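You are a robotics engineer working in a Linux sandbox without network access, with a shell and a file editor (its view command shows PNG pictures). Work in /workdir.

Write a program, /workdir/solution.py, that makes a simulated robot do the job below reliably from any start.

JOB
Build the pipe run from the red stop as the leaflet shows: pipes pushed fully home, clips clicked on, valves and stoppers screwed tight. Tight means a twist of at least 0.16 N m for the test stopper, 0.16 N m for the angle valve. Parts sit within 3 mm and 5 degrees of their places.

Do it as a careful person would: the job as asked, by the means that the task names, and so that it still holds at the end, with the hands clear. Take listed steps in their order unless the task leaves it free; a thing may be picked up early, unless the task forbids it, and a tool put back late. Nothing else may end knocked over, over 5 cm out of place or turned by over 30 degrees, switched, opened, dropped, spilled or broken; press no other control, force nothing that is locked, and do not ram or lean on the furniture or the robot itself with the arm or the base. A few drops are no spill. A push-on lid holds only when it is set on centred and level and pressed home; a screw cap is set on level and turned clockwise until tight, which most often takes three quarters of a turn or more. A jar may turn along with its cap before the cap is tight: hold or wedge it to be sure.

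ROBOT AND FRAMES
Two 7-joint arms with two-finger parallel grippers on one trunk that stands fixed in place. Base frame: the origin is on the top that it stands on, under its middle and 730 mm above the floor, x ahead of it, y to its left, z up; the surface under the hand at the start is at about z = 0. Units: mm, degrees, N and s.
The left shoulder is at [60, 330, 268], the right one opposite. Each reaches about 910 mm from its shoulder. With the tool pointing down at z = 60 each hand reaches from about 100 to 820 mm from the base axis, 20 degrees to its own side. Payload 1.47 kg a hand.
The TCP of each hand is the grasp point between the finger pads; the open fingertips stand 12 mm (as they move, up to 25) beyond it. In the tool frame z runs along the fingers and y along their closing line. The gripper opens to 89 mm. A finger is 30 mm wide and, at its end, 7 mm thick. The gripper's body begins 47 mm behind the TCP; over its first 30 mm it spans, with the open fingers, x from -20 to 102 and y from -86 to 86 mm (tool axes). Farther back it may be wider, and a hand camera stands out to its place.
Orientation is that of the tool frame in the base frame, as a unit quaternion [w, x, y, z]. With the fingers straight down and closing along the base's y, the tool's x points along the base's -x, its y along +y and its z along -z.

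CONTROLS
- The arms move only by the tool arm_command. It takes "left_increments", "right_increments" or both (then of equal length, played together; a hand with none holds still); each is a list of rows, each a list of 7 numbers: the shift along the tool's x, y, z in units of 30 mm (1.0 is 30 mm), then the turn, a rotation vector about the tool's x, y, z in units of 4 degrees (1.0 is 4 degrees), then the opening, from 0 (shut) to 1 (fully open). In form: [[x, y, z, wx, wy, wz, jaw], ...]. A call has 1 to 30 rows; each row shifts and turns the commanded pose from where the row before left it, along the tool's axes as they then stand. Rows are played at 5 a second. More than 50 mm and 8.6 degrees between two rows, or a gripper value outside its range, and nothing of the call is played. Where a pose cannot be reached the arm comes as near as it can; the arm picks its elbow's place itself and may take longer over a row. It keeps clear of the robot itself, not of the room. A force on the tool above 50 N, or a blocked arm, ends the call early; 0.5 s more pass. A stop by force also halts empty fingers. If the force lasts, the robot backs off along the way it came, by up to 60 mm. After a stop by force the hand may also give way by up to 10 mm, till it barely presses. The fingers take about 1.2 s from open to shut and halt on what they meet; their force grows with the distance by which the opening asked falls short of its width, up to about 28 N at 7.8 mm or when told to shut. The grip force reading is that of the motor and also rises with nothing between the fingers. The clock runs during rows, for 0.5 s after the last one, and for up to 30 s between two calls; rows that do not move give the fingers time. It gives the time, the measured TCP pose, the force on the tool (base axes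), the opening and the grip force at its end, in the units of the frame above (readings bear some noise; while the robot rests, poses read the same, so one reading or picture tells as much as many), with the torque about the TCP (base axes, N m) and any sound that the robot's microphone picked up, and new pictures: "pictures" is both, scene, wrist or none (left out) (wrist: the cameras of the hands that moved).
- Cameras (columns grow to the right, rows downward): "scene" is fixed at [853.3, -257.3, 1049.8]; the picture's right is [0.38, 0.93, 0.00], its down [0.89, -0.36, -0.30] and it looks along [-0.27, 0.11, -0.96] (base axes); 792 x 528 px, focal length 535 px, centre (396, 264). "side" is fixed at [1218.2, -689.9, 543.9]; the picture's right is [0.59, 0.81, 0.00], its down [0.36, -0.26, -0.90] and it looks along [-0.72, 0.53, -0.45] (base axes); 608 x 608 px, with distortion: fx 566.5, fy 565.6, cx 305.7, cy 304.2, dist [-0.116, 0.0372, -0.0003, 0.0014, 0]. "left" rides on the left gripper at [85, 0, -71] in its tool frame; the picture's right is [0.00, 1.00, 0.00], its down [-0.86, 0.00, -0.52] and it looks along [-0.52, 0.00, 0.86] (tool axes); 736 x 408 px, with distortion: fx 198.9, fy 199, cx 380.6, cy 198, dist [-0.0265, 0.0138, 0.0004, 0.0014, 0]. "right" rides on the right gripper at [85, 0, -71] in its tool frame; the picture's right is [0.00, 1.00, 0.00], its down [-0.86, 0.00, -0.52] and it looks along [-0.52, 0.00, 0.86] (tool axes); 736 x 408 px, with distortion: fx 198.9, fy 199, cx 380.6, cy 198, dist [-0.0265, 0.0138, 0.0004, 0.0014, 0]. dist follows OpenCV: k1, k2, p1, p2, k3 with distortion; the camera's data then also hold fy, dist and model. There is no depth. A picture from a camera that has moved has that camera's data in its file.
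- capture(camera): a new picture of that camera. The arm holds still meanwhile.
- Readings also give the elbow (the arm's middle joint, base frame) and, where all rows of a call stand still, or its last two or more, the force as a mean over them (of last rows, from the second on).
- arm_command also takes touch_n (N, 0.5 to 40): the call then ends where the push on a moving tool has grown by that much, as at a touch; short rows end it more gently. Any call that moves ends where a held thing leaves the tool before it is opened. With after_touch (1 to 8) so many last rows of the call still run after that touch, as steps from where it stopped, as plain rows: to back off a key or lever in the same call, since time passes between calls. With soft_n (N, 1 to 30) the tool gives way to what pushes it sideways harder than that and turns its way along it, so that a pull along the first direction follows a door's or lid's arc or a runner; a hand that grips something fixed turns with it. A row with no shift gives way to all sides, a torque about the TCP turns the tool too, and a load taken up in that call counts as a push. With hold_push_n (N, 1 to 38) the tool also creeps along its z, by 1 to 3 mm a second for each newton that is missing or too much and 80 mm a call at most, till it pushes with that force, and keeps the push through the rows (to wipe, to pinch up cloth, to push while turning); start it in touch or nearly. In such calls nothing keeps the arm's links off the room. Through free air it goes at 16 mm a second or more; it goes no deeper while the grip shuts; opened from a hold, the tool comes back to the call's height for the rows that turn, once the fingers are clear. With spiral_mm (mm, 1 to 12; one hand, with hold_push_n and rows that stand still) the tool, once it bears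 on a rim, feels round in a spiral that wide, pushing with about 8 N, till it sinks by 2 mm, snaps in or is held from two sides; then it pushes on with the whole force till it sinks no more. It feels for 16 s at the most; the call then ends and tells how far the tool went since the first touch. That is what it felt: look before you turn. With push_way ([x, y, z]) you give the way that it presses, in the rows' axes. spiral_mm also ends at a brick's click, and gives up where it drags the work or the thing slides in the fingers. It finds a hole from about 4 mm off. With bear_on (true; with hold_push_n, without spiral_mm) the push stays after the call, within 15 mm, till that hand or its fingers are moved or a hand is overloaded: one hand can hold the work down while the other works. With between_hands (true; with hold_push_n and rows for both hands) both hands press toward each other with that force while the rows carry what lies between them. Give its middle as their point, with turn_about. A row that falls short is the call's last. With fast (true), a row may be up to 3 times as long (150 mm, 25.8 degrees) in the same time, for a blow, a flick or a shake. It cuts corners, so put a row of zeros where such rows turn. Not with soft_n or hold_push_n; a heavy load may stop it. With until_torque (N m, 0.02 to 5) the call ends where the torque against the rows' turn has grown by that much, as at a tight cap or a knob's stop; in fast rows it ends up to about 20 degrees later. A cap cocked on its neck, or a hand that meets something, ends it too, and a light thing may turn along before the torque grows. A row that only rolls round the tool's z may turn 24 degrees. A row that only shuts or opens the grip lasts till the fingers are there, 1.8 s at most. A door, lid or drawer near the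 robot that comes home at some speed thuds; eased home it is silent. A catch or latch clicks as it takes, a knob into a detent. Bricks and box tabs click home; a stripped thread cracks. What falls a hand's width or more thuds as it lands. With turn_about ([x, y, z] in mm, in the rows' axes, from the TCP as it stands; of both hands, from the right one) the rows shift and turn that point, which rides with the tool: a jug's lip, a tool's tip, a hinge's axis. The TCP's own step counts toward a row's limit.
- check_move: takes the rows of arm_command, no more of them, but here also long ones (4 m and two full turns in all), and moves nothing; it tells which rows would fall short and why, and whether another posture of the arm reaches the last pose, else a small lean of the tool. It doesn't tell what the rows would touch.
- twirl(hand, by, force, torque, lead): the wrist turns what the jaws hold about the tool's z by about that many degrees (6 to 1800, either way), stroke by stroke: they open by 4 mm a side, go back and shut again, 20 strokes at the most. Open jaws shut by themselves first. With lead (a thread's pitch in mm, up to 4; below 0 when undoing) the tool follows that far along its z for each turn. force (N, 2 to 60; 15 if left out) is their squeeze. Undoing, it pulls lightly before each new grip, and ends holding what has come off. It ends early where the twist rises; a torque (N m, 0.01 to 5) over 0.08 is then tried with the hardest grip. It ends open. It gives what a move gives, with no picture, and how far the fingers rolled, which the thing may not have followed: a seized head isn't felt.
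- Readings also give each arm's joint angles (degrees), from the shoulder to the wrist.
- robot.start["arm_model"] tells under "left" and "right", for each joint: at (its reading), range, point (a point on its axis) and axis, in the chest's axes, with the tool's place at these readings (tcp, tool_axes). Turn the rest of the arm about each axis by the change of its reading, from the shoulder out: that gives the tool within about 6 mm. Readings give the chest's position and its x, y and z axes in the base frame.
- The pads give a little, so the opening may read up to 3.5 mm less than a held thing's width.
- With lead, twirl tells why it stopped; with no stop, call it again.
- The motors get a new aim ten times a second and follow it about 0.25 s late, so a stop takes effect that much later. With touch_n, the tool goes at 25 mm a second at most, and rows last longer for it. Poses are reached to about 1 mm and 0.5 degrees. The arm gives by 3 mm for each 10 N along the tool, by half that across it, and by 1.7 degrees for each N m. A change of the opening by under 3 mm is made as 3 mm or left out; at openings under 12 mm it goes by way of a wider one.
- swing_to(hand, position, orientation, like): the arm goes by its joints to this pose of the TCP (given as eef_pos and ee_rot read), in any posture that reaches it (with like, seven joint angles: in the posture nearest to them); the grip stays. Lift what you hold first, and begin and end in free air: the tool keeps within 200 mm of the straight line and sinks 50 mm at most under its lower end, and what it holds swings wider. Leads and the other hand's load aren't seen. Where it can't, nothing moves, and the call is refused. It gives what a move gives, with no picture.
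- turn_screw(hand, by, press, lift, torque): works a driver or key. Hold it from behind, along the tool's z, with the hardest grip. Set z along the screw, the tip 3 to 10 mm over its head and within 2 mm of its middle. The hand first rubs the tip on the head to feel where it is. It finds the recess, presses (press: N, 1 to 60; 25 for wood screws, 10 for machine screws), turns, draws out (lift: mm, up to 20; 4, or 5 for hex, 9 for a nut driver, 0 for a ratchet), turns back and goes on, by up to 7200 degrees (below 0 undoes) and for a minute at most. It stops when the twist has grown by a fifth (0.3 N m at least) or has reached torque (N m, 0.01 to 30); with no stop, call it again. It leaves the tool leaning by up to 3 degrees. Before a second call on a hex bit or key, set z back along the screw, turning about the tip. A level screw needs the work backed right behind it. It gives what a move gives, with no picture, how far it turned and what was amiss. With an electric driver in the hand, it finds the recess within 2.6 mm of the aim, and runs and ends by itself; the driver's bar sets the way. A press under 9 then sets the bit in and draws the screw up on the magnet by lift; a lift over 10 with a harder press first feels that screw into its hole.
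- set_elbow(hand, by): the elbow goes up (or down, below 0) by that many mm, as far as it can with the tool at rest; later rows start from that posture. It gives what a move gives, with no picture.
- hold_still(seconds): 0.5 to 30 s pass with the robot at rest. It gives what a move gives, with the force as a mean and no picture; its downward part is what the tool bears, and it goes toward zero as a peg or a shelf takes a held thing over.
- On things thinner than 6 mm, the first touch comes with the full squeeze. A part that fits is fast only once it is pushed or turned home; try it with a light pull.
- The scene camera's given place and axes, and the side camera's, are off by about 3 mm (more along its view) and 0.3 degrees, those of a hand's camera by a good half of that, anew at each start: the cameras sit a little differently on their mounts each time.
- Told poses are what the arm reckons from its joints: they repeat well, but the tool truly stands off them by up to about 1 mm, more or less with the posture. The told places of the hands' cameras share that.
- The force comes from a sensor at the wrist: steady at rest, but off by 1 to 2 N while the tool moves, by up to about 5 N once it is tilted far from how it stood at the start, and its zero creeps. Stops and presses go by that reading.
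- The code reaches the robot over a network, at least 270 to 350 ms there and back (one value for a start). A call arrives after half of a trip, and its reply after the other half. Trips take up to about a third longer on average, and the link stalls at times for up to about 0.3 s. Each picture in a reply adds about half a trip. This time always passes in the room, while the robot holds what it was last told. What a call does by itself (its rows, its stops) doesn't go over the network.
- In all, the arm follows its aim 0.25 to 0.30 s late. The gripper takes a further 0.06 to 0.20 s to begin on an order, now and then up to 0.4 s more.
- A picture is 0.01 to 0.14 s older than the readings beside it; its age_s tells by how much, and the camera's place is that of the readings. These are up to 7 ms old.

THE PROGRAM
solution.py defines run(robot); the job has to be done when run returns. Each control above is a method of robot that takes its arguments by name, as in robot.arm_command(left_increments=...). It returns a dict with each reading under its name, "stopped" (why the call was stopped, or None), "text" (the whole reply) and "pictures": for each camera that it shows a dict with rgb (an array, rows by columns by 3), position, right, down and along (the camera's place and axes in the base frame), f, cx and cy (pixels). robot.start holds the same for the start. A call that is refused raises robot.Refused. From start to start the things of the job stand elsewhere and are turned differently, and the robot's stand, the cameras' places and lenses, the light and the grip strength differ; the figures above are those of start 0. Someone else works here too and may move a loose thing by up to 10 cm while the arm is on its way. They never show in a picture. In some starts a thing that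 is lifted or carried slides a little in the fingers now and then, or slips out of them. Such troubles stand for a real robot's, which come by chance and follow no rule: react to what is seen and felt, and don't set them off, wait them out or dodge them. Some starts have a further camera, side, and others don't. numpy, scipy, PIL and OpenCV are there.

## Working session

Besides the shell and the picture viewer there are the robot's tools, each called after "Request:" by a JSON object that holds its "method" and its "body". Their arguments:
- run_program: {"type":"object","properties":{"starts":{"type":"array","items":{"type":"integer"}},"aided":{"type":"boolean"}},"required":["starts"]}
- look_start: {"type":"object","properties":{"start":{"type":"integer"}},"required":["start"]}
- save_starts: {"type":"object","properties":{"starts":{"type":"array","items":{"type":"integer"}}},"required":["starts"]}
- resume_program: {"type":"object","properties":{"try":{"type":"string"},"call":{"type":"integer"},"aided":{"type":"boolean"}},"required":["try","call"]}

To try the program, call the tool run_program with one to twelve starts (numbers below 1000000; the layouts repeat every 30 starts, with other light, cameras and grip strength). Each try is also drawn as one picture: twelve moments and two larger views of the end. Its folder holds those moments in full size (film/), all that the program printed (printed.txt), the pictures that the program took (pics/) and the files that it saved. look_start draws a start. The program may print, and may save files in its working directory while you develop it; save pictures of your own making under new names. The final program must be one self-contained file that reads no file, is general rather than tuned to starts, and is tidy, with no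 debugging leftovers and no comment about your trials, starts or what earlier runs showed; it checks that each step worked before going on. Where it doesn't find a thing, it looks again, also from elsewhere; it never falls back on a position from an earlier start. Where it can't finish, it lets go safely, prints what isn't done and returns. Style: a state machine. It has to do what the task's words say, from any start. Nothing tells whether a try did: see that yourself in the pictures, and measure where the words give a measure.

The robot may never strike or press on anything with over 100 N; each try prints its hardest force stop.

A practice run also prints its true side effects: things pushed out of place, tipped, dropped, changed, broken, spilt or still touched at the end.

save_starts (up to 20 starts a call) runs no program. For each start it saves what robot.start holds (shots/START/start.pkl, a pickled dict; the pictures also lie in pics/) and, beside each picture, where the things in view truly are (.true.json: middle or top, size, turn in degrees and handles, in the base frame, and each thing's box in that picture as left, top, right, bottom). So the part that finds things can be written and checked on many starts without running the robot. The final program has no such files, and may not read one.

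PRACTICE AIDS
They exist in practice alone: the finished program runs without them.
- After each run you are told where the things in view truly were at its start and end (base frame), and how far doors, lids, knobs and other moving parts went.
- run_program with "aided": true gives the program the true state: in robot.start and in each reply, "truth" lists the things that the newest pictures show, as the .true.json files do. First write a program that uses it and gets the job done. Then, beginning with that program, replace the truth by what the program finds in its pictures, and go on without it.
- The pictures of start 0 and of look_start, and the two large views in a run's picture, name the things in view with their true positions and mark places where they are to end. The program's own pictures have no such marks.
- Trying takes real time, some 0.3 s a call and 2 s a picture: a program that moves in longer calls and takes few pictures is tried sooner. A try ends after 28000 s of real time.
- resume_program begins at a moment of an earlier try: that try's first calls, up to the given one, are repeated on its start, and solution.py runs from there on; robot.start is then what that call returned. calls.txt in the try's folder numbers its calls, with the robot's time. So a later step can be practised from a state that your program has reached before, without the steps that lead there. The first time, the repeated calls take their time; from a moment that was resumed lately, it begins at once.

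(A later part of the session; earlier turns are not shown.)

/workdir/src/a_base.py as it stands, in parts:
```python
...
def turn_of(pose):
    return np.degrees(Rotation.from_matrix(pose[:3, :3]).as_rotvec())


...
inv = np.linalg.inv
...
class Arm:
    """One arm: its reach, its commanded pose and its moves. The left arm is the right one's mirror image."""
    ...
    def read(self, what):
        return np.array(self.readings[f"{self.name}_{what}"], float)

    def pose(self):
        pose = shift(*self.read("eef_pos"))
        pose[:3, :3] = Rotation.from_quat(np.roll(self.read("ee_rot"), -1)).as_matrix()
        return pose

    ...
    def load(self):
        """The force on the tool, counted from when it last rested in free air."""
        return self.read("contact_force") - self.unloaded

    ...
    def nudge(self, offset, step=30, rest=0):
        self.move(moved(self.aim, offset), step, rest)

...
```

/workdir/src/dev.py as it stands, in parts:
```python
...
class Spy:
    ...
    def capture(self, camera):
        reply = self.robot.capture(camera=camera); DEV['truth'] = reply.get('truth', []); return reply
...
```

```bash
cd /workdir; cat runs/031_start26/log.txt | cut -c1-170 | head -150
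```

```text
SURVEY elbow 1 @0/0
  like [  4. -33. -32. 125. -16.  84.  19.] [ 1.  -0.5 -0.6  0.1 -0.5  0.2  0.4] [-0.6 -0.2  0.5] 3.9
  like [ 16. -12.  -9. 113.  -9.  77. -60.] [-1.5 -0.2  1.3  0.3  0.1 -0.3 -0. ] [-0.6 -0.4 -0.1] 8.0
  like [  4. -33. -32. 125. -16.  84.  19.] [ 0.7 -0.4 -0.5  0.1 -0.2  0.1  0.4] [-0.4 -0.1  0.3] 10.6
  like [ 24. -17. -28. 135.  -9.  60.   5.] [-1.3  0.3  1.1 -0.   0.7 -0.1 -0.6] [0.5 0.4 0. ] 15.2
  like [ 43.  -1. -24. 144.  -1.  37. -10.] [-7.1  0.1  7.   0.   0.4 -0.2 -0.3] [ 0.1  0.3 -0.6] 16.9
  like [ 52.   7. -23. 135.   4.  39.  -3.] [-3.5 -0.4  3.3  0.3 -0.6 -0.3  0.4] [-0.3 -0.8  0.1] 21.0
  like [ 64.  -1. -24. 144.  -1.  37.  11.] [-9.6  0.1  9.5  0.   0.5 -0.3 -0.4] [ 0.6  0.  -0.3] 25.9
  bench [535.   81.    0.4] [ 0.03 -0.04 90.13] rail [464.4  80.4   0.8] [ 0.04 -0.05 90.18] (np.float64(0.6834601514913583), np.float64(2810.2574637383673))
  parts bl?(515 399) bl?(567 -294) br(636 -13) br?(378 -108) br?(370 332) br?(549 499) co(561 80) co?(561 -56) co?(560 211) wh?(598 98) wh?(690 242) wh?(673 187) wh?(429 
FIND elbow 1 @28/29
  like [ 46.  16. -17. 121.   6.  44.  -2.] [-0.4 -0.   0.3 -0.1  0.2 -0.  -0.1] [0.1 0.1 0.3] 38.1
  like [ 39.  33. -20.  98.  13.  52. -15.] [-0.1  0.3  0.1 -0.3  0.1  0.4 -0.1] [ 0.4 -0.2 -0.6] 39.6
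  like [ 43.  41. -19.  83.  15.  58.  -8.] [-1.5 -0.4  2.   0.2 -1.6 -0.3  0.8] [-0.1 -1.1 -0.4] 43.8
  like [ 52.  33. -20.  98.  13.  52.  -2.] [ 1.1  0.2 -1.3  0.1  0.9  0.1 -0.5] [-0.1 -0.3 -0.1] 48.0
  recognise brass tee plain 1.02 ev 993  #6 at [635. -14.  36.] err [-0.2  0.4  0.8] tilt 0/0
FIND elbow 1 @49/47
  like [  49.   13.  -22.  126.    7.   41. -113.] [-5.3 -0.4  5.4  0.1 -1.6 -0.4  1.2] [ 0.2  0.4 -0.1] 55.5
  like [  55.   -1.  -24.  144.   -1.   37. -103.] [-8.6  0.   8.7  0.1 -0.3 -0.   0.6] [-0.4  0.  -0.1] 59.0
  like [  44.  -11.  -25.  154.   -8.   36. -109.] [ 0.7 -0.1 -0.6  0.1 -0.2 -0.2  0.2] [0.  0.5 0.3] 63.0
  recognise brass elbow plain 1.06 ev 977  #9 at [ 381. -111.   36.] err [-0.9 -0.1  1. ] tilt 0/0
PLAN elbow 1 @65/61
  hop elbow right cost 1.9 final True width 27 lean 15 -> 15 [ 4.  0. 56.] to [ 464. -110.   16.]
PICK elbow 1 @65/61
  like [ 52.   4. -22. 134.  14.  54.  32.] [-8.9 -0.3  8.9  0.  -0.7 -0.1  0.5] [-0.2 -0.3 -0.1] 72.0
  hover plain 0.93 [ 1.7 -0.4 -0.1] leeway 6.0 #10 at [ 383. -112.   36.] err [ 0.8 -0.5  0.9] tilt 0/0
  gap 26.9 [0.  0.2 0.2] 27.4
CARRY elbow 1 @83/74
  like [ 55.  14. -21. 117.  -9.  59. -50.] [-3.9 -0.4  4.1  0.  -1.3  0.1  1.1] [ 0.2 -0.2  0.3] 87.5
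  in hand firm plain 1.14 ev 225 [-0.1 -0.1  0.2] [ 0.2 -0.3  0.1] #11 at [464. -92.  93.] err [-0.1  0.6  0.8] tilt 0/0
  in hand slid plain 1.16 ev 231 [-0.2 -0.   0.5] [ 0.3 -0.6  0.2] #11 at [464. -93.  92.] err [-0.1  0.3  0.5] tilt 1/0
  target moved [0.  0.5 0.3]
SET_DOWN elbow 1 @89/81
  landed 0.8 [ 0.2 -0.3  1.6] [-0.3  0.3]
DRIVE elbow 1 @99/91
  pushed from 12.4 to -4.5 False [-1.1  3.1  2.7] (0, 0)
VERIFY elbow 1 @115/107
  like [ 42.  -1. -24. 144.  -1.  37. -10.] [-0.3  0.1  0.3 -0.  -0.1  0.1 -0. ] [-0.2 -0.2 -0.3] 116.8
  like [ 51.   7. -23. 135.   4.  39.  -3.] [-5.2 -0.1  5.3 -0.1 -1.2  0.1  0.9] [0.2 0.3 0.1] 120.2
  like [ 62.  -1. -24. 144.  -1.  37.  11.] [-11.3  -0.   11.4  -0.    0.1  -0.    0.1] [-0.2  0.3  0.5] 123.5
  verify plain 0.99 [1.1 0.3 0.6] [-0.3  0.   0.4] #14 at [ 464. -103.   40.] err [-0.6 -0.1  1. ] tilt 0/0
FIND pipe 1 @125/118
  like [ 50.  15. -16. 122.   6.  44.  -2.] [-3.5  0.   3.7 -0.3 -1.4  0.2  1.3] [ 0.4  0.1 -0.5] 128.3
  like [ 49.  31. -20. 101.  13.  51. -15.] [-1.3 -0.   1.4 -0.2 -1.   0.2  1. ] [ 0.  -0.3 -0.5] 130.0
  like [ 54.  40. -19.  87.  15.  56.  -8.] [ 0.4  0.2 -0.7 -0.   0.5  0.2 -0.2] [-0.1 -1.2 -0.4] 134.1
  like [ 63.  31. -20. 101.  13.  51.  -1.] [-0.5 -0.1  0.8 -0.  -0.7 -0.   0.6] [-0.5  0.  -0.1] 138.2
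  recognise copper pipe plain 1.23 ev 560  #17 at [560.  80.  27.] err [0.2 0.4 0.4] tilt 12/4
PLAN pipe 1 @140/129
  hop pipe left cost 1.5 final True width 15 lean 0 -> 0 [ 0.  0. 20.] to [465. -49.  36.]
PICK pipe 1 @140/130
  like [ 34.  -1. -25. 113.  -2.  67.   9.] [ 3.  -0.2 -3.1  0.2 -0.  -0.2  0.1] [-0.7 -0.9 -0.4] 142.9
  like [  4. -33. -32. 125. -16.  84.  19.] [ 0.7 -0.1 -0.6 -0.  -0.3  0.1  0.1] [-0.6 -0.4 -0.3] 144.8
  like [ 25.  -3. -26. 115.  -2.  67. -26.] [-1.9  0.2  1.9 -0.1  0.2 -0.1 -0. ] [ 0.7 -0.8 -0.2] 148.6
  like [ 44.  27. -20. 105.  12.  50. -71.] [-2.5 -0.3  2.8  0.  -1.6 -0.1  1. ] [-0.2 -0.1 -0.6] 150.6
  hover plain 1.07 [-0.1 -1.  -0. ] leeway 6.0 #18 at [560.  79.  27.] err [ 0.  -0.5  0.4] tilt 0/4
SETBACK the fingers met something on the way down @162/145
RECOVER pipe 1 @162/145
  like [ 23.  -3. -24. 115.  -3.  67. -25.] [ 1.  -0.1 -0.8  0.2 -0.2 -0.4  0.3] [ 0.2 -1.6 -0.2] 168.8
  like [  4. -33. -32. 125. -16.  84.  19.] [ 0.4 -0.3 -0.4  0.2  0.1 -0.2 -0. ] [ 0.1 -0.2 -0.3] 170.8
SURVEY pipe 1 @173/152
  parts br(634 -13) co(560 79) bl?(516 398) bl?(566 -296) br?(371 331) br?(550 497) co?(561 -57) co?(560 210) wh?(598 97) wh?(673 186) wh?(690 241) wh?(429 500) ch?(425 4
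FIND pipe 1 @173/154
  like [ 30.  -8. -27. 124.  -4.  63.  11.] [-6.1  0.4  5.7 -0.1  0.9  0.2 -0.9] [-0.3  0.9  0.1] 177.3
  like [ 56.  16. -21. 123.   9.  42.   2.] [-0.8 -0.2  0.8  0.  -1.   0.2  0.8] [-0.7  0.9  0.3] 179.0
  like [ 46.  24. -21. 112.  11.  46.  -8.] [ 0.1  0.1 -0.1  0.   0.1  0.  -0.2] [-0.1  0.  -0.2] 183.1
  like [ 39.  16. -21. 123.   9.  42. -14.] [ 1.8  0.3 -1.8 -0.2  0.9 -0.  -0.5] [ 0.7 -0.6 -0.1] 187.1
  recognise copper pipe plain 1.13 ev 487  #21 at [560.  80.  26.] err [ 0.3  0.  -0.8] tilt 4/4
PLAN pipe 1 @189/166
  hop pipe left cost 1.8 final True width 15 lean 0 -> 0 [ 0.  0. 20.] to [465. -49.  37.]
PICK pipe 1 @189/167
  like [ 44.  27. -20. 105.  12.  50. 109.] [ 0.2  0.2 -0.2 -0.3  0.1  0.3 -0.2] [ 0.1 -0.1 -0.4] 194.4
  hover plain 1.00 [-0.  -0.4  0. ] leeway 6.0 #22 at [560.  80.  26.] err [ 0.2 -0.4 -0.8] tilt 0/4
  gap 14.8 [-0.2  0.   0.2] 27.5
CARRY pipe 1 @208/180
  like [ 60.  23. -20. 110.  10.  48. -55.] [-3.9 -0.5  4.2 -0.  -2.1 -0.1  1.3] [ 0.1 -0.1  0.2] 213.6
  in hand firm plain 1.07 ev 87 [ 0.1 -0.1 -0. ] [ 0.  -0.6 -0.3] #23 at [465. -28.  81.] err [-0.   0.2 -0.2] tilt 1/1
  in hand slid plain 1.16 ev 96 [-0.1 -0.   0.4] [ 0.  -1.6 -0.4] #23 at [465. -27.  80.] err [-0.   0.5 -0.7] tilt 2/1
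  target moved [ 0.1 -0.  -0.2]
SET_DOWN pipe 1 @215/188
  landed -1.3 [-0.4 -0.2  0.9] [0.3 0.2]
DRIVE pipe 1 @223/196
  like [ 12.   2. -26. 107.  -1.  70.   7.] [-0.4  0.1  0.5 -0.1 -0.   0.2  0.4] [ 0.4  1.  -0.1] 227.6
  like [ 19.  38. -19.  88.  14.  56.  -5.] [ 0.6  0.1 -0.7  0.1  0.6 -0.1 -0.2] [ 0.4  0.7 -0.3] 229.5
  brace [ 675. -290.   37.] [-18.7  -0.2  29.5]
  pushed from 23.1 to 8.0 True [-1.1 -0.2  2.2] (0, 0)
  like [ 11.   3. -25. 107.  -1.  70.   7.] [ 0.2 -0.  -0.1 -0.1 -0.   0.1  0.1] [-0.6 -0.5  0.8] 263.7
  like [  4. -33. -32. 125. -16.  84.  19.] [ 0.7 -0.4 -0.6  0.2 -0.3 -0.   0.4] [-0.7 -0.4 -0.5] 265.5
VERIFY pipe 1 @267/252
  like [ 72.  15. -22. 124.   8.  42.   2.] [-0.8 -0.2  0.7  0.4 -0.4 -0.5  0.1] [ 0.1  0.4 -0.4] 269.2
  like [ 62.  23. -21. 113.  11.  46.  -8.] [ 0.3 -0.2 -0.2  0.2  0.1 -0.  -0.1] [-1.4 -0.   0.5] 273.3
  like [ 56.  15. -22. 124.   8.  42. -14.] [ 1.7  0.2 -1.7 -0.1  0.7  0.2 -0.5] [-0.6 -1.4  0.4] 278.2
  measure elbow [-191.1    1.1   16.6] #26 at [ 465. -106.   40.] err [-0.3  0.1 -0.1] tilt 0/2
  verify plain 1.35 [10.8  0.8 -0.3] [-0.   2.3  0.3] #26 at [465. -41.  36.] err [-0.  -0.1  0.1] tilt 2/3
SETBACK the pipe is not home @280/265
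RECOVER pipe 1 @280/265
  like [ 31.  -9. -27. 124.  -4.  63.   2.] [ 2.2 -0.5 -2.3  0.4 -0.3 -0.6  0.3] [ 0.4  0.8 -0.4] 285.9
  like [  4. -33. -32. 125. -16.  84.  19.] [ 0.2 -0.2 -0.2  0.2 -0.1 -0.1  0.1] [-0.4  0.3  0. ] 287.4
SURVEY pipe 1 @289/270
  parts br(634 -13) co(464 -41) bl?(515 398) bl?(567 -295) br?(370 331) br?(549 498) co(561 -56) co?(560 211) wh?(605 153) wh?(690 242) wh?(673 187) wh?(430 500) ch?(429 
FIND pipe 1 @289/273
  like [ 38.  -9. -27. 125.  -4.  63.  11.] [-3.2  0.3  2.8 -0.2  0.6  0.2 -0.5] [-0.1  1.   0.1] 293.4
  like [ 72.  14. -22. 125.   8.  42.   3.] [-2.  -0.2  2.1  0.1 -1.   0.1  0.8] [-0.9  0.9 -0.4] 295.4
  like [ 62.  22. -21. 114.  11.  45.  -7.] [-1.  -0.1  1.  -0.1 -0.3  0.1  0.1] [0.7 0.4 0.1] 299.6
  like [ 55.  14. -22. 125.   8.  42. -14.] [ 0.6 -0.  -0.7  0.1  0.5  0.  -0.3] [-0.1  0.3  0.4] 303.0
  recognise copper pipe plain 1.14 ev 537  #29 at [465. -41.  36.] err [ 0.  -0.3  0.2] tilt 8/3
  recognise copper pipe plain 1.45 ev 184  #29 at [561. -55.  27.] err [0.2 0.  1.3] tilt 3/6
PLAN pipe 1 @304/286
  hop pipe left cost 2.3 final True width 15 lean 0 -> 0 [ 0.  0. 20.] to [466. -52.  36.]
PICK pipe 1 @304/286
  like [ 61.  25. -20. 108.  11.  49. -55.] [-2.3 -0.3  2.7 -0.  -1.7 -0.1  0.9] [ 0.1  0.1 -0.4] 308.4
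  hover plain 0.98 [-0.2 -0.9 -0. ] leeway 6.0 #30 at [465. -42.  36.] err [-0.1 -1.2  0.2] tilt 0/3
  gap 14.8 [0.1 0.4 0.2] 28.4
DRIVE pipe 1 @321/298
  like [ 12.   3. -26. 106.  -1.  70.   7.] [-0.3 -0.3  0.4  0.2 -0.4 -0.   0.1] [-1.4 -0.6 -0.1] 326.5
  like [ 19.  38. -19.  88.  14.  56.  -5.] [-1.2 -0.5  1.7  0.6 -1.4 -0.6  0.7] [-1.  -0.8 -0.5] 328.3
  brace [ 676. -290.   37.] [-18.    0.   28.2]
  pushed from 10.0 to 8.5 True [-0.4 -0.2  1.6] (0, 0)
  like [ 11.   3. -24. 107.  -2.  70.   8.] [-0.2  0.2  0.3 -0.2  0.1  0.2 -0.1] [ 0.1  0.4 -0.1] 356.3
  like [  4. -33. -32. 125. -16.  84.  19.] [ 0.4 -0.6 -0.2  0.5 -0.4 -0.3  0.3] [-0.4  0.9 -0.5] 358.0
VERIFY pipe 1 @360/344
  like [ 73.  21. -21. 116.  10.  45.  23.] [ 2.1  0.4 -2.2 -0.1  1.4  0.2 -0.9] [ 0.4  0.  -0.4] 363.6
  like [ 63.  24. -21. 112.  11.  46.  13.] [ 0.2  0.1 -0.3 -0.1  0.3  0.2 -0.3] [0.1 0.2 0. ] 367.8
  like [ 60.  12. -22. 128.   7.  41.  10.] [ 1.6  0.1 -1.7  0.1  0.6 -0.  -0.5] [-0.3  0.6  0.2] 371.3
  measure elbow [-191.9    0.5   16.5] #33 at [ 465. -107.   40.] err [ 0.5 -0.7  0.1] tilt 0/3
  verify plain 1.23 [11.   1.1 -0.2] [-0.3  3.7  1. ] #33 at [465. -42.  36.] err [-0.1  0.3  0.4] tilt 4/4
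SETBACK the pipe is not home @373/355
RECOVER pipe 1 @373/355
  like [ 33. -10. -28. 127.  -5.  62.  14.] [-0.2  0.1  0.2 -0.2  0.2  0.1 -0.2] [-0.   0.1  0.4] 378.6
  like [  4. -33. -32. 125. -16.  84.  19.] [ 0.9 -0.5 -0.7  0.1 -0.4 -0.   0.3] [-0.6  0.8  0.1] 380.2
SURVEY pipe 1 @382/361
  parts br(634 -13) co(464 -41) co(561 -54) bl?(516 399) bl?(568 -295) br?(370 331) br?(549 498) co?(561 211) wh?(606 153) wh?(690 242) wh?(673 187) wh?(430 500) ch?(431 
FIND pipe 1 @382/363
  like [ 27. -14. -27. 131.  -7.  61.   4.] [-2.8  0.3  2.4  0.2  0.7 -0.1 -0.6] [-0.5 -1.  -0.4] 386.0
  like [ 49.   6. -23. 136.   3.  38. -12.] [-5.6 -0.2  5.6  0.3 -1.  -0.5  0.7] [-0.7 -0.1 -0.9] 387.8
  like [ 57.  13. -22. 127.   7.  41.  -5.] [-2.4 -0.3  2.5  0.2 -1.1 -0.4  0.9] [ 0.1 -0.3 -0.3] 391.1
  like [ 68.   6. -23. 136.   3.  38.   7.] [-7.2 -0.3  7.2  0.1 -1.2  0.   0.8] [-0.6 -0.2  0.3] 395.3
  recognise copper pipe plain 1.16 ev 552  #36 at [464. -41.  36.] err [-0.6  1.1  0.2] tilt 33/4
  recognise copper pipe plain 1.40 ev 219  #36 at [561. -55.  27.] err [0.3 0.3 1.1] tilt 2/8
PLAN pipe 1 @397/376
  hop pipe left cost 3.2 final True width 15 lean 3 -> 0 [ 0.  0. 20.] to [466. -53.  36.]
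PICK pipe 1 @397/376
  like [ 32. -14. -24. 131.  -7.  61.  13.] [-1.9  0.3  1.7 -0.2  0.7  0.  -0.8] [ 0.6 -0.6  0.9] 400.4
  like [  4. -33. -32. 125. -16.  84.  19.] [ 1.1 -0.8 -0.8  0.3 -0.7 -0.1  0.6] [-0.9 -0.5 -0.3] 402.0
  like [ 33.  -5. -26. 118.  -1.  64. -19.] [-1.8  0.1  1.9 -0.  -0.   0.1 -0.2] [-0.3 -0.3 -0.5] 405.5
  like [ 61.  23. -21. 112.  14.  44. -56.] [-2.9 -0.6  3.   0.3 -1.7 -0.4  0.8] [1.1 1.7 1. ] 408.1
  hover plain 0.99 [ 0.2 -0.3 -0. ] leeway 6.0 #37 at [465. -41.  36.] err [-0.4  0.7  0.2] tilt 3/4
  gap 14.8 [ 0.1 -0.1 -0.2] 27.7
DRIVE pipe 1 @421/393
  like [ 12.   3. -26. 106.  -1.  70.   8.] [ 0.2  0.6 -0.3 -0.6  0.3  0.5 -0.3] [ 0.8  0.7 -0.4] 424.9
  like [ 19.  38. -19.  88.  14.  57.  -4.] [ 0.   0.2 -0.2 -0.3  0.1  0.4 -0. ] [0.1 0.  0.1] 426.7
```

```bash
cd /workdir; awk '$1>214 && $1<262 || $1>330 && $1<352' runs/031_start26/trace.txt | sed 's/J \[.*\] //' | cut -c1-190; echo; awk '$1>140 && $1<165' runs/031_start26/trace.txt | sed 's/J \[.*\] //'| cut -c1-190; awk '$1>98 && $1<116' runs/031_start26/trace.txt | sed 's/J \[.*\] //'| cut -c1-190
```

```text
214.9 l arm_c 2  [464.9 -27.8 100.6] F [-0.2  0.4 -0.5] M [-0.1  -0.01 -0.01] gap 14.8 
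217.1 l arm_c 1  [464.2 -27.8 100.4] F [-0.1 -0.5  0. ] M [-0.02 -0.03 -0.01] gap 14.8 
220.2 l arm_c 11 {'touch_n': 3.5} [464.3 -27.   65.2] F [ 0.  -0.4  0.2] M [-0.04 -0.01 -0.01] gap 14.8 
223.3 l arm_c 10 {'touch_n': 3.5} [464.9 -27.3  55.2] F [-0.4 -0.2  0.9] M [-0.06 -0.02 -0.02] gap 14.8 stopped in row 10 (left hand): the force on the tool changed by as much as was asked; 
225.8 r arm_c 1  [ 329.7 -540.2  329.4] F [-0.3  0.   0.1] M [ 0.04 -0.08 -0.01] gap 0.0 
227.6 r swing 0  [ 538.2 -451.1  275.9] F [-0.4  0.   0.1] M [ 0.04 -0.1   0.01] gap 0.0 
229.5 r swing 0  [ 675.9 -289.1   94.4] F [-0.1  0.   0.2] M [ 0.04 -0.05  0.  ] gap 0.0 
230.8 r arm_c 2  [ 675.4 -290.4   94.6] F [-0.3  0.1  0.2] M [ 0.03 -0.08  0.  ] gap 0.0 
233.9 r arm_c 11 {'touch_n': 3.5} [ 675.7 -289.6   59.2] F [ 0.3  0.1 -0.1] M [ 0.02 -0.04  0.  ] gap 0.0 
235.8 r arm_c 5 {'touch_n': 3.5} [ 675.4 -290.1   43.6] F [ 0.3  0.  -0.3] M [ 0.03 -0.04  0.  ] gap 0.0 
238.7 r arm_c 9 {'touch_n': 3.5} [ 675.6 -290.    36.1] F [ 0.2 -0.1  0.3] M [ 0.04 -0.05  0.  ] gap 0.0 stopped in row 9 (right hand): the force on the tool changed by as much as was asked;
240.6 r arm_c 5 {'hold_push_n': 28} [ 675.7 -290.    36. ] F [-18.7  -0.2  29.5] M [0.   0.45 0.01] gap 0.0 
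242.5 l arm_c 1  [464.5 -25.9  55.3] F [0.5 0.  3.3] M [-0.09 -0.04  0.  ] gap 14.8 
247.1 l arm_c 26 {'touch_n': 24} [464.5 -41.3  54.4] F [-1.1 -0.2  2.2] M [ 0.07 -0.03 -0.04] gap 14.8 stopped in row 19 (left hand): the force on the tool changed by as much as was asked; t
248.4 l arm_c 2  [464.  -41.1  54.4] F [ 1.3 -0.2  2.3] M [ 0.04 -0.04 -0.01] gap 14.8 
249.7 l arm_c 2  [464.  -40.9  54.3] F [ 0.5 -0.1  2.5] M [ 0.03 -0.04  0.05] gap 14.8 
251.9 l arm_c 2  [464.1 -40.9  54.3] F [ 0.5 -0.7 -0.1] M [ 0.01 -0.04  0.03] gap 14.8 
253.7 l arm_c 1  [464.4 -41.9  55.3] F [ 0.  -0.1  0.4] M [-0.09 -0.01 -0.02] gap 22.4 
255.3 l arm_c 3  [463.8 -40.8  96.4] F [ 0.1 -0.4  0.1] M [-0.04 -0.01 -0.01] gap 22.4 
257.4 l arm_c 1  [463.7 -40.6  95.5] F [ 0.1 -0.2  0.2] M [-0.07  0.   -0.02] gap 88.8 
259.4 r arm_c 5  [ 675.7 -290.    88.3] F [ 0.2  0.2 -0.1] M [ 0.   -0.04  0.  ] gap 0.0 
261.7 r arm_c 1  [ 675.6 -289.9   87.8] F [ 0.2  0.1 -0.1] M [ 0.02 -0.05 -0.01] gap 88.8 
330.4 r arm_c 2  [ 676.5 -289.9   94.7] F [0.1 0.1 0. ] M [ 0.03 -0.04  0.  ] gap 0.0 
333.5 r arm_c 11 {'touch_n': 3.5} [ 676.  -289.2   59.2] F [-0.2  0.3  0. ] M [ 0.   -0.06  0.  ] gap 0.0 
335.4 r arm_c 5 {'touch_n': 3.5} [ 676.3 -290.4   44.4] F [-0.3  0.2  0. ] M [ 0.01 -0.07  0.  ] gap 0.0 
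338.1 r arm_c 9 {'touch_n': 3.5} [ 676.  -289.4   36.3] F [-0.2  0.4  0.5] M [-0.03 -0.05  0.  ] gap 0.0 stopped in row 9 (right hand): the force on the tool changed by as much as was asked;
340.1 r arm_c 5 {'hold_push_n': 28} [ 676.2 -289.4   36.2] F [-18.    0.   28.2] M [-0.02  0.39  0.  ] gap 0.0 
341.1 l arm_c 1  [464.7 -42.8  55.8] F [-0.5  0.6  1.4] M [ 0.   -0.02 -0.02] gap 14.8 
344.0 l arm_c 18 {'touch_n': 24} [464.3 -44.6  55.4] F [-0.4 -0.2  1.6] M [ 0.08 -0.07 -0.02] gap 14.8 stopped in row 10 (left hand): the force on the tool changed by as much as was asked; t
345.6 l arm_c 1  [464.1 -44.   54.5] F [ 0.2 -0.1  0.2] M [-0.03 -0.04 -0.01] gap 28.3 
347.2 l arm_c 3  [464.3 -43.8  96.5] F [ 0.1 -0.1  0.3] M [-0.02 -0.06 -0.02] gap 28.3 
349.2 l arm_c 1  [464.4 -43.8  96.1] F [ 0.1 -0.2  0. ] M [-0.01 -0.06 -0.02] gap 88.8 
351.2 r arm_c 5  [ 676.4 -289.    87.4] F [-0.2  0.6 -0.2] M [-0.05 -0.07 -0.01] gap 0.0 

142.9 r swing 0  [ 529.7 -269.6  259.5] F [-0.3  0.2 -0.2] M [ 0.03 -0.07  0.  ] gap 88.8 
144.8 r swing 0  [ 329.4 -540.4  329.7] F [-0.1  0.1  0.2] M [ 0.05 -0.06  0.  ] gap 88.8 
146.2 r arm_c 2  [ 329.8 -540.3  329.7] F [0.1 0.1 0. ] M [ 0.06 -0.04  0.  ] gap 88.8 
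148.6 l swing 0  [524.7 347.3 257.4] F [-0.6  0.3  0.4] M [-0.04 -0.06 -0.01] gap 88.8 
150.6 l swing 0  [560.   80.3  94.8] F [-0.7 -0.2  0.3] M [ 0.03 -0.07 -0.01] gap 88.8 
151.9 l arm_c 2  [559.9  80.7  95.2] F [-0.6  0.2  0.2] M [-0.02 -0.05 -0.01] gap 88.8 
154.9 l arm_c 1  [559.9  80.7  95.1] F [0.1 0.  0.2] M [-0.02 -0.05 -0.01] gap 27.2 
156.0 l arm_c 1  [560.   79.5  95.5] F [0.  0.  0.4] M [-0.02 -0.06 -0.01] gap 27.2 
159.1 l arm_c 11 {'touch_n': 3.5} [560.   79.3  59.8] F [ 0.4 -0.1  0.1] M [-0.02  0.   -0.01] gap 27.2 
160.4 l arm_c 2 {'touch_n': 3.5} [560.2  79.4  54.4] F [ 0.4 -0.1  0. ] M [-0.02 -0.01 -0.01] gap 27.2 
162.1 l arm_c 6 {'touch_n': 3.5} [560.4  79.3  52.6] F [ 0.2 -0.1  0.3] M [-0.02 -0.03 -0.02] gap 27.2 stopped in row 4 (left hand): the force on the tool changed by as much as was asked; th
163.7 l arm_c 3  [560.1  79.2  95.7] F [ 0.2  0.1 -0.1] M [-0.05 -0.03 -0.01] gap 27.2 
98.7 r arm_c 9 {'touch_n': 3.5} [464.  -92.9  71.8] F [ 0.2 -0.3  1.6] M [ 0.07 -0.15  0.05] gap 26.9 stopped in row 9 (right hand): the force on the tool changed by as much as was asked; th
99.8 r arm_c 1  [464.  -92.9  71.8] F [ 0.2 -0.3  1.4] M [ 0.1  -0.16  0.05] gap 26.9 
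103.1 r arm_c 12 {'touch_n': 6} [ 464.2 -110.2   74.1] F [-1.1  3.1  2.7] M [ 0.23 -0.13  0.11] gap 26.9 
104.4 r arm_c 2  [ 464.  -110.4   74.3] F [0.7 2.8 1.2] M [ 0.21 -0.2   0.07] gap 26.9 
105.8 r arm_c 2  [ 464.2 -110.3   74.1] F [0.  2.3 2.6] M [ 0.19 -0.14  0.07] gap 26.9 
107.0 r arm_c 2  [ 464.2 -110.3   74.1] F [-0.2  2.3  2.7] M [ 0.2  -0.15  0.07] gap 26.9 
108.3 r arm_c 2  [ 464.3 -110.1   74.1] F [-0.5  1.1  4.1] M [ 0.07 -0.15  0.05] gap 26.9 
109.7 r arm_c 2  [ 464.2 -110.1   74.1] F [0.4 0.5 1.6] M [ 0.1  -0.17  0.08] gap 26.9 
111.3 r arm_c 1  [ 464.2 -110.1   74. ] F [ 0.2 -0.2  1.4] M [ 0.1  -0.19  0.05] gap 40.3 
112.7 r arm_c 2  [ 463.6 -109.9  103.3] F [0.  0.  1.1] M [ 0.07 -0.21  0.06] gap 40.3 
114.7 r arm_c 1  [ 463.8 -109.9  103.1] F [0.  0.1 1.1] M [ 0.05 -0.22  0.06] gap 88.8 
```

```bash
cd /workdir; grep -v like runs/031_start22/log.txt | cut -c1-150 | grep -A1 "SETBACK\|pushed\|brace\|verify"; grep -h "pushed\|SETBACK\|brace" runs/030_start{1,3,13,26}/log.txt | cut -c1-110 | head -90
```

```text
  pushed from 11.7 to -0.3 True [0.2 0.1 1.2] (0, 0)
VERIFY elbow 1 @121/118
  verify plain 0.79 [0.3 0.1 0.2] [ 0.3 -0.2  0.4] #14 at [ 465. -155.   40.] err [ 0.  -0.1  0.7] tilt 0/0
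FIND pipe 1 @132/128
--
SETBACK the fingertips did not land where they should @185/177
RECOVER pipe 1 @185/177
--
SETBACK the fingertips did not land where they should @278/265
RECOVER pipe 1 @278/265
--
  brace [674. 300.  37.] [-16.9   0.   29.1]
  pushed from 21.6 to -0.5 True [0.6 1.3 0.2] (0, 0)
VERIFY pipe 1 @392/386
--
  verify plain 1.32 [0.2 0.6 0.5] [-0.4  0.6  0.6] #34 at [ 465. -100.   37.] err [0.3 0.8 1. ] tilt 1/10
  pushed from 11.8 to -1.0 True [ 0.8 -0.2  0.1] (0, 0)
  brace [570. 249.  37.] [-15.3   5.4  29.2]
  pushed from 21.9 to -2.7 True [1.4 1.  0.3] (0, 0)
  pushed from 23.2 to -1.2 True [-0.4  1.5 -0.2] (0, 0)
  brace [ 674. -391.   37.] [-15.9  -0.5  29. ]
  pushed from 20.4 to -1.5 True [-1.4  2.2  3.5] (0, 0)
  pushed from 22.4 to 0.2 True [ 0.2  1.  -0.4] (0, 0)
  brace [676. 349.  36.] [-18.9   2.4  30.3]
  pushed from 22.2 to -1.3 True [ 1.6  2.8 -0.5] (0, 0)
  pushed from 22.5 to 0.1 True [0.5 0.9 1.8] (0, 0)
SETBACK stopped in row 23 (right hand): the arm was blocked (upper arm on something outside); the commanded po
SETBACK the hand fell short of a pose @804/832
SETBACK the hand fell short of a pose @854/880
SETBACK the hand fell short of a pose @901/925
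SETBACK the clip slid too far in the fingers @956/981
SETBACK stopped in row 28 (right hand): the arm was blocked (upper arm on something outside); the commanded po
  pushed from 11.4 to -2.0 True [ 0.4 -0.4  2.1] (0, 0)
  brace [ 501. -391.   37.] [-14.6   0.3  26.2]
  pushed from 21.3 to 13.6 True [-1.2  0.9  2.9] (0, 0)
  pushed from 20.9 to -1.8 True [-0.2  0.9  3. ] (1.2, 0)
  pushed from 22.8 to -0.3 True [-0.6  1.5  1.3] (0, 0)
  brace [ 504. -390.   38.] [-12.7  -0.1  27.4]
  pushed from 21.4 to 12.7 True [-0.3  2.3  1.4] (0, 0)
  pushed from 20.0 to -2.7 True [0.6 1.6 3.8] (1.2, 0)
  pushed from 21.8 to -0.3 True [0.  1.5 1.9] (0, 0)
SETBACK the hand fell short of a pose @619/651
  brace [675. 351.  37.] [-18.6   2.3  28.8]
  pushed from 21.9 to -0.8 True [ 1.6  3.2 -0.5] (0, 0)
  pushed from 21.5 to 14.6 True [0.1 1.4 1.3] (0, 0)
  pushed from 21.0 to 14.6 True [0.6 0.4 1.9] (1.2, 0)
  pushed from 22.0 to 13.9 True [0.1 0.1 2.1] (-1.2, 0)
  pushed from 21.4 to 12.9 True [-0.1  0.7  1.8] (0, 1.5)
  pushed from 20.4 to 13.4 True [-0.1  0.9  1.7] (0, -1)
SETBACK the elbow is not home @826/895
  pushed from 14.5 to 12.1 True [0.1 0.  1.7] (0, 0)
  pushed from 12.7 to 12.3 True [0.7 0.7 2.7] (1.2, 0)
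  pushed from 14.4 to 12.6 True [-0.1  0.3  2. ] (-1.2, 0)
  pushed from 12.6 to 12.3 True [0.5 0.4 1.9] (0, 1.5)
  pushed from 13.0 to 12.3 True [0.4 1.5 2.8] (0, -1)
SETBACK the elbow is not home @916/1005
  pushed from 14.8 to 11.9 True [-0.6 -0.5  1.8] (0, 0)
  pushed from 13.2 to 11.8 True [1.9 1.3 1.8] (1.2, 0)
  pushed from 13.4 to 12.1 True [-1.5  0.3  2.6] (-1.2, 0)
  pushed from 12.3 to 11.3 True [1.1 1.3 0.6] (0, 1.5)
  pushed from 12.7 to 12.1 True [0.  0.7 2.4] (0, -1)
SETBACK the elbow is not home @1014/1123
  pushed from 14.7 to 8.6 True [-2.4  0.5  0.8] (0, 0)
SETBACK the elbow is not home @1086/1197
  pushed from 12.1 to -0.7 True [ 0.3 -0.4  1.8] (0, 0)
  brace [ 675. -291.   38.] [-17.7  -3.8  29. ]
  pushed from 20.8 to 12.9 True [ 0.1 -0.7  1.2] (0, 0)
  pushed from 21.0 to -1.7 True [-0.9  0.3  1. ] (1.2, 0)
  pushed from 22.4 to -1.1 True [0.5 1.2 0.6] (0, 0)
SETBACK the hand fell short of a pose @289/293
  brace [ 677. -291.   38.] [-17.4  -4.   28.7]
  pushed from 21.3 to -1.7 True [-0.6  2.5  3.5] (0, 0)
  pushed from 22.3 to 0.7 True [-0.4  1.5  1. ] (0, 0)
  brace [ 572. -155.   38.] [-16.2  -3.3  29.6]
  pushed from 21.5 to -1.2 True [-1.3  3.2  4.3] (0, 0)
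  pushed from 22.5 to -1.0 True [ 0.1  0.9 -0.5] (0, 0)
SETBACK stopped in row 22 (right hand): the arm was blocked (forearm on something outside); the commanded pose
SETBACK stopped in row 17 (right hand): the arm was blocked (forearm on something outside); the commanded pose
SETBACK stopped in row 8 (left hand): the held thing left the tool; the commanded pose is now the measured one
SETBACK the hand fell short of a pose @1260/1295
SETBACK the hand fell short of a pose @1337/1358
SETBACK the hand fell short of a pose @1416/1420
SETBACK the hand fell short of a pose @1490/1481
SETBACK the hand fell short of a pose @1518/1505
  pushed from 12.8 to -5.7 False [-1.3  3.3  2.8] (0, 0)
  brace [ 676. -289.   37.] [-17.6   1.5  28.7]
  pushed from 21.8 to -3.0 True [-0.3  0.9  2.4] (0, 0)
  pushed from 21.5 to -0.3 True [-0.1  0.6 -0.5] (0, 0)
  brace [ 676. -290.   38.] [-15.9  -3.6  29.5]
  pushed from 21.6 to -1.3 True [0.6 1.6 3.1] (0, 0)
  pushed from 22.3 to -0.3 True [0.2 1.1 1.4] (0, 0)
  brace [674. 451.  37.] [-19.2  -0.9  29.6]
  pushed from 21.6 to -0.7 True [ 2.1  3.2 -0.1] (0, 0)
SETBACK the pipe is not home @619/674
  brace [676. 450.  37.] [-20.9  -1.   30.1]
  pushed from 12.8 to 12.2 True [ 1.8  2.5 -0.5] (0, 0)
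  pushed from 12.6 to 11.8 True [ 1.3  3.  -0.3] (1.2, 0)
  pushed from 13.3 to 11.9 True [1.5 2.5 0. ] (-1.2, 0)
  pushed from 12.3 to 11.6 True [1.4 2.6 0.6] (0, 1.5)
  pushed from 12.4 to 11.5 True [1.  3.1 0.3] (0, -1)
  pushed from 22.7 to 14.8 True [ 0.1  1.7 -0.3] (0, 0)
  pushed from 21.9 to 14.6 True [0.  1.7 0.8] (1.2, 0)
  pushed from 21.2 to 14.7 True [-0.1  1.2  0.5] (-1.2, 0)
  pushed from 22.1 to 14.1 True [0.  0.7 0.2] (0, 1.5)
  pushed from 22.6 to 14.6 True [0.  1.1 1.1] (0, -1)
SETBACK the elbow is not home @848/996
```

```bash
cd /workdir; awk '$0 ~ /2(3[89]|4[0-9])\./' runs/031_start26/calls.txt | cut -c1-150 | head; grep -h "touch_n': 24" runs/03*/trace.txt | sed 's/J \[.*\] //' | cut -c1-125 | head -50; cat src/t_clip.py | head -30
```

```text
131 238.7 s arm_command
132 240.6 s arm_command
133 242.5 s arm_command
134 247.1 s arm_command
135 248.4 s arm_command
136 249.7 s arm_command
178.4 r arm_c 25 {'touch_n': 24} [ 463.6 -153.9   59.7] F [1.4 1.  0.3] M [0.04 0.07 0.  ] gap 14.8 stopped in row 24 (right 
333.6 l arm_c 24 {'touch_n': 24} [465.7 -32.9  54.9] F [-1.4  2.2  3.5] M [ 0.19  0.02 -0.05] gap 14.8 stopped in row 19 (lef
506.5 r arm_c 25 {'touch_n': 24} [463.   86.2  58.3] F [ 1.6  2.8 -0.5] M [-0.03  0.02  0.06] gap 14.8 stopped in row 25 (rig
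172.8 r arm_c 25 {'touch_n': 24} [ 464.6 -152.8   60.5] F [-0.1  1.7  1.7] M [-0.04 -0.04 -0.03] gap 14.8 stopped in row 25 (
328.2 l arm_c 26 {'touch_n': 24} [465.5 -32.4  56.1] F [1.  2.3 2.9] M [0.21 0.04 0.  ] gap 14.8 stopped in row 24 (left hand
485.2 r arm_c 25 {'touch_n': 24} [462.6  86.3  58.7] F [1.  2.6 0. ] M [ 0.01 -0.11  0.02] gap 14.8 stopped in row 25 (right 
172.8 l arm_c 24 {'touch_n': 24} [465.8 -37.9  56.3] F [ 0.1 -0.7  1.2] M [-0.01 -0.04 -0.02] gap 14.8 stopped in row 13 (lef
179.6 l arm_c 24 {'touch_n': 24} [465.2 -52.6  56.6] F [-0.9  0.3  1. ] M [0.11 0.   0.  ] gap 14.8 stopped in row 22 (left h
363.8 l arm_c 25 {'touch_n': 24} [465.9  66.7  56.4] F [-0.6  2.5  3.5] M [0.22 0.01 0.03] gap 14.8 stopped in row 24 (left h
550.3 l arm_c 25 {'touch_n': 24} [465.5 186.7  55.9] F [-1.3  3.2  4.3] M [ 0.21  0.06 -0.01] gap 14.8 stopped in row 25 (lef
183.3 l arm_c 25 {'touch_n': 24} [464.9 -52.5  56.5] F [-0.3  0.9  2.4] M [0.02 0.04 0.  ] gap 14.8 stopped in row 23 (left h
356.3 l arm_c 25 {'touch_n': 24} [465.4  66.   56.6] F [0.6 1.6 3.1] M [ 0.15 -0.03  0.02] gap 14.8 stopped in row 23 (left h
594.0 r arm_c 25 {'touch_n': 24} [461.7 186.1  59.1] F [ 2.1  3.2 -0.1] M [-0.01 -0.11  0.05] gap 14.8 stopped in row 24 (rig
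687.6 r arm_c 20 {'touch_n': 24} [461.4 198.7  63.4] F [ 1.8  2.5 -0.5] M [-0.04 -0.07  0.04] gap 14.8 stopped in row 12 (rig
694.9 r arm_c 20 {'touch_n': 24} [461.5 198.5  62.7] F [ 1.3  3.  -0.3] M [-0.04 -0.03  0.03] gap 14.8 stopped in row 11 (rig
708.2 r arm_c 20 {'touch_n': 24} [463.1 198.6  61.6] F [1.5 2.5 0. ] M [-0.05 -0.07  0.04] gap 14.8 stopped in row 11 (right 
717.0 r arm_c 20 {'touch_n': 24} [461.6 198.1  64.3] F [1.4 2.6 0.6] M [-0.11 -0.08  0.05] gap 14.8 stopped in row 13 (right 
726.4 r arm_c 20 {'touch_n': 24} [462.9 198.2  63. ] F [1.  3.1 0.3] M [-0.06 -0.07  0.04] gap 14.8 stopped in row 11 (right 
185.9 l arm_c 25 {'touch_n': 24} [ 466.5 -136.5   55.8] F [-1.2  0.9  2.9] M [ 0.08  0.07 -0.05] gap 14.8 stopped in row 13 (
197.5 l arm_c 24 {'touch_n': 24} [ 465.4 -151.9   56. ] F [-0.2  0.9  3. ] M [ 0.18  0.02 -0.02] gap 14.8 stopped in row 21 (
411.3 l arm_c 25 {'touch_n': 24} [467.7 -17.4  55.7] F [-0.3  2.3  1.4] M [ 0.11  0.07 -0.04] gap 14.8 stopped in row 14 (lef
420.7 l arm_c 24 {'touch_n': 24} [466.  -32.6  56.1] F [0.6 1.6 3.8] M [ 0.24  0.05 -0.02] gap 14.8 stopped in row 21 (left h
705.6 r arm_c 25 {'touch_n': 24} [463.4  85.7  59.5] F [ 1.6  3.2 -0.5] M [0.07 0.03 0.05] gap 14.8 stopped in row 24 (right 
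376.6 r arm_c 25 {'touch_n': 24} [ 464.2 -101.9   60.8] F [0.6 1.3 0.2] M [-0.01  0.    0.01] gap 14.7 stopped in row 25 (rig
247.1 l arm_c 26 {'touch_n': 24} [464.5 -41.3  54.4] F [-1.1 -0.2  2.2] M [ 0.07 -0.03 -0.04] gap 14.8 stopped in row 19 (lef
344.0 l arm_c 18 {'touch_n': 24} [464.3 -44.6  55.4] F [-0.4 -0.2  1.6] M [ 0.08 -0.07 -0.02] gap 14.8 stopped in row 10 (lef
441.4 l arm_c 19 {'touch_n': 24} [465.8 -41.4  55.9] F [-0.5  1.1  0.5] M [ 0.09 -0.03 -0.01] gap 14.8 stopped in row 9 (left
445.4 l arm_c 19 {'touch_n': 24} [465.  -42.2  55.5] F [-1.   1.5 -0.2] M [ 0.08 -0.03 -0.03] gap 14.8 stopped in row 10 (lef
450.8 l arm_c 19 {'touch_n': 24} [466.2 -42.2  55.3] F [-1.1  0.4  2.2] M [ 0.11 -0.01 -0.04] gap 14.8 stopped in row 10 (lef
456.2 l arm_c 19 {'touch_n': 24} [465.4 -42.2  55.2] F [ 0.2  0.3 -0.4] M [ 0.17 -0.08 -0.03] gap 14.8 stopped in row 10 (lef
460.3 l arm_c 19 {'touch_n': 24} [464.4 -42.1  55.1] F [0.4 0.8 2.3] M [ 0.14 -0.08 -0.02] gap 14.8 stopped in row 10 (left h


def run(robot):
    l, r = arms(robot)
    T = placed(spin(Z, -20) @ DOWN, [571, 180, 12 + 36 - 14 + 24])
    l.move(moved(T, Z * 90)); show(l, 'over'); l.call('set_elbow', hand='left', by=150); show(l, 'elbow')
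    l.move(moved(T, Z * 40)); snap(l, 'c0')
    l.settle(moved(T, Z * 20)); print(l.feel(-20 * Z)); l.grip(0); show(l, 'grip'); snap(l, 'c1')
    l.nudge(Z * 70)
    S = placed(spin(Z, -89.6) @ DOWN, [467.3, 66, T[2, 3] + 4])
    l.move(moved(S, Z * 70)); l.settle(moved(S, Z * 40)); show(l, 'above'); snap(l, 'c2')
    truth(l, 'clip')
    print(l.feel(-45 * Z, 3)); show(l, 'touch')
    for k in range(22):
        l.nudge(-1.5 * Z, rest=2); show(l, 'push')
        if l.force()[2] > 38: break
    truth(l, 'clip')
    l.nudge(Z * l.force()[2] / 2.6, rest=2); show(l, 'relax')
    for k in range(3):
        l.nudge(Z * 1, rest=2); show(l, 'pull')
    l.nudge(-3 * Z)
    l.grip(60); l.nudge(Z * 50); snap(l, 'c3')
    truth(l, 'clip')
    pad()
```

```bash
cd /workdir; cat > /tmp/x1.py <<'E'

def hands(robot):
    rd = dict(robot.start); out = []
    class S:
        start = dict(robot.start, arm_model=robot.start.get('arm_model') or {n: dict(point=[[60, 330 * s, 0]]) for n, s in (('left', 1), ('right', -1))})
        def __getattr__(self, n): return getattr(robot, n)
    return [Arm(S(), n, rd) for n in ('left', 'right')]
def tell(robot, cam, *names, near=None):
    T = robot.capture(camera=cam)['truth']
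    return [(t['name'][-5:], t['centre'], t['tilt']) for t in T if any(n in t['name'] for n in names) and 'clip' not in t['name'] and 'board' not in t['name'] and abs(t['centre'][0] - 465) < 10]
def run(robot):
    l, r = hands(robot); l.unloaded = np.zeros(3)
    for k in range(26):
        l.nudge(-1.5 * Y, rest=2)
        print(k, l.aim[:3, 3].round(1), l.pose()[:3, 3], turn_of(inv(l.aim) @ l.pose()).round(1), l.load(), l.read('moment'), r.read('contact_force'), tell(robot, 'scene', 'elbow', 'copper') if k % 2 else '')
        if l.load()[1] > 36: break
    for k in range(3):
        l.nudge(0.2 * l.load(), rest=2); print(l.pose()[:3, 3], l.load())
    print(tell(robot, 'scene', 'elbow', 'copper'))
E
./mk /tmp/x1.py
```

```text
(no output)
```

Request:
{"method": "resume_program", "body": {"try": "031_start26", "call": 133, "aided": true}}

```text
start 26: the program ran to its end; ended at 296 s after 43 calls; force stops 0; side effects: run board is still touched; run pipe2 is still touched; picture: runs/032_start26/film.png
truly, at the start (base frame, mm): brass elbow middle [382.0, -111.0, 35.0], turned -12.0 degrees; copper pipe middle [560.0, -55.0, 27.0], turned 90.0 degrees; brass tee middle [635.0, -14.0, 35.0], turned 70.0 degrees; copper pipe middle [560.0, 80.0, 27.0], turned 90.0 degrees; brass tee middle [552.0, 499.0, 30.0], turned 121.0 degrees; copper pipe middle [560.0, 215.0, 27.0], turned 90.0 degrees; brass elbow middle [369.0, 327.0, 35.0], turned -91.0 degrees; pipe clip middle [673.0, 185.0, 20.0], turned -132.0 degrees; pipe clip middle [691.0, 242.0, 20.0], turned -148.0 degrees; pipe clip middle [595.0, 98.0, 20.0], turned -174.0 degrees; test stopper middle [564.0, -298.0, 26.0], turned 127.0 degrees; angle valve middle [451.0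, -306.0, 25.0], turned -173.0 degrees; angle valve middle [421.0, 488.0, 19.0], turned 146.0 degrees; test stopper middle [518.0, 397.0, 26.0], turned 46.0 degrees; mounting rail middle [465.0, 80.0, 23.0], turned 90.0 degrees; pipe run job board middle [535.0, 80.0, 14.0], turned 90.0 degrees
truly, at the end (base frame, mm): brass elbow middle [466.0, -105.0, 39.0], turned 90.0 degrees; copper pipe middle [562.0, -55.0, 26.0], turned 90.0 degrees; brass tee middle [636.0, -14.0, 35.0], turned 70.0 degrees; copper pipe middle [464.0, -33.0, 33.0], turned -90.0 degrees; brass tee middle [552.0, 499.0, 30.0], turned 121.0 degrees; copper pipe middle [561.0, 215.0, 26.0], turned 90.0 degrees; brass elbow middle [369.0, 327.0, 35.0], turned -91.0 degrees; pipe clip middle [673.0, 185.0, 20.0], turned -43.0 degrees; pipe clip middle [692.0, 243.0, 20.0], turned -44.0 degrees; pipe clip middle [605.0, 152.0, 20.0], turned -36.0 degrees; test stopper middle [565.0, -298.0, 26.0], turned 127.0 degrees; angle valve middle [452.0, -306.0, 25.0], turned -172.0 degrees; angle valve middle [421.0, 488.0, 19.0], turned 147.0 degrees; test stopper middle [518.0, 397.0, 26.0], turned 46.0 degrees; mounting rail middle [466.0, 80.0, 23.0], turned 90.0 degrees; pipe run job board middle [536.0, 80.0, 14.0], turned 90.0 degrees
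truly, parts that move: kitchen scale tare button slides from 0 (shut) to 2 (open) mm: -0 at the start, -0 to -0 on the way, -0 at the end
. ] [-0.2 -0.  -0. ] [-0.6  0.8  0. ] [-0.08 -0.06 -0.01] [-14.1   0.2  26.3] [('elbow', [465.0, -104.0, 39.0], 0), (' pipe', [465.0, -34.0, 33.0], 16)]
12 [464.4 -45.4  55.3] [463.8 -45.4  54.2] [-0.2 -0.  -0. ] [-0.6  0.5 -0.2] [-0.04 -0.08 -0.01] [-13.8   0.1  26.3] 
13 [464.4 -46.9  55.3] [464.2 -47.8  54.5] [-0.  0. -0.] [-0.2  0.4  0.1] [-0.04 -0.05 -0.02] [-13.7   0.2  26.2] [('elbow', [465.0, -104.0, 39.0], 0), (' pipe', [464.0, -34.0, 33.0], 16)]
14 [464.4 -48.4  55.3] [464.2 -48.3  54.6] [-0.  0. -0.] [ 0.2  0.7 -0.2] [-0.04 -0.02 -0.02] [-13.5   0.2  26. ] 
15 [464.4 -49.9  55.3] [464.3 -49.9  54.6] [-0.2 -0.  -0. ] [-0.1  0.2 -0.3] [-0.03 -0.01 -0.02] [-13.3   0.3  26.1] [('elbow', [465.0, -104.0, 39.0], 0), (' pipe', [464.0, -34.0, 33.0], 16)]
16 [464.4 -51.4  55.3] [464.3 -51.8  54. ] [-0.2 -0.  -0. ] [-0.4  0.4 -0.1] [-0.06 -0.06 -0.02] [-13.1   0.3  25.9] 
17 [464.4 -52.9  55.3] [464.7 -52.8  54.5] [-0.2 -0.  -0. ] [-0.3  0.5  0. ] [-0.05 -0.07 -0.01] [-13.1   0.3  27.2] [('elbow', [466.0, -104.0, 39.0], 0), (' pipe', [465.0, -34.0, 33.0], 17)]
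18 [464.4 -54.4  55.3] [465.  -54.8  54.7] [-0.2 -0.  -0. ] [-0.1  0.4 -0.2] [-0.04 -0.03 -0.01] [-13.    0.2  27.1] 
19 [464.4 -55.9  55.3] [463.9 -56.5  54.1] [-0.2 -0.  -0. ] [-0.2  0.3  0. ] [-0.03 -0.03 -0.01] [-12.9   0.2  27.1] [('elbow', [466.0, -104.0, 39.0], 0), (' pipe', [464.0, -34.0, 33.0], 16)]
20 [464.4 -57.4  55.3] [464.1 -57.6  54.4] [-0.2 -0.  -0. ] [ 0.   0.5 -0.1] [-0.06 -0.03 -0.01] [-12.6   0.4  26.9] 
21 [464.4 -58.9  55.3] [464.4 -59.5  54.1] [-0.2 -0.  -0. ] [-0.2  0.5 -0.3] [-0.07 -0.04 -0.01] [-12.5   0.4  27. ] [('elbow', [466.0, -104.0, 39.0], 0), (' pipe', [465.0, -34.0, 33.0], 17)]
22 [464.4 -60.4  55.3] [464.7 -60.5  54.4] [-0.2 -0.  -0. ] [0.  0.4 0.1] [-0.05  0.   -0.01] [-13.4   0.3  27.3] 
23 [464.4 -61.9  55.3] [463.6 -62.3  54. ] [-0.2  0.   0.2] [-0.3  0.2  0.1] [-0.02 -0.03 -0.01] [-13.1   0.4  27.1] [('elbow', [466.0, -104.0, 39.0], 0), (' pipe', [464.0, -33.0, 33.0], 16)]
24 [464.4 -63.4  55.3] [464.1 -63.1  54.4] [-0.2 -0.  -0. ] [-0.4  0.5 -0.2] [-0.07 -0.06 -0.01] [-12.9   0.3  27. ] 
25 [464.4 -64.9  55.3] [464.  -65.3  54.8] [-0.2 -0.  -0. ] [-0.4  0.6  0. ] [-0.08 -0.06 -0.02] [-12.7   0.3  26.9] [('elbow', [466.0, -104.0, 39.0], 0), (' pipe', [464.0, -34.0, 33.0], 17)]
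[464.1 -65.2  54.7] [-0.2  0.6 -0.1]
[464.1 -65.2  54.7] [-0.2  0.7  0. ]
[464.1 -65.2  54.7] [-0.2  0.5 -0.1]
[('elbow', [466.0, -105.0, 39.0], 0), (' pipe', [464.0, -33.0, 33.0], 17)]
```

```bash
cd /workdir; sed -i 's/l.unloaded = np.zeros(3)/l.unloaded = np.zeros(3); l.opening = 0/; s/^        print(k,/        note(" ", k,/' /tmp/x1.py; ./mk /tmp/x1.py
```

```text
(no output)
```

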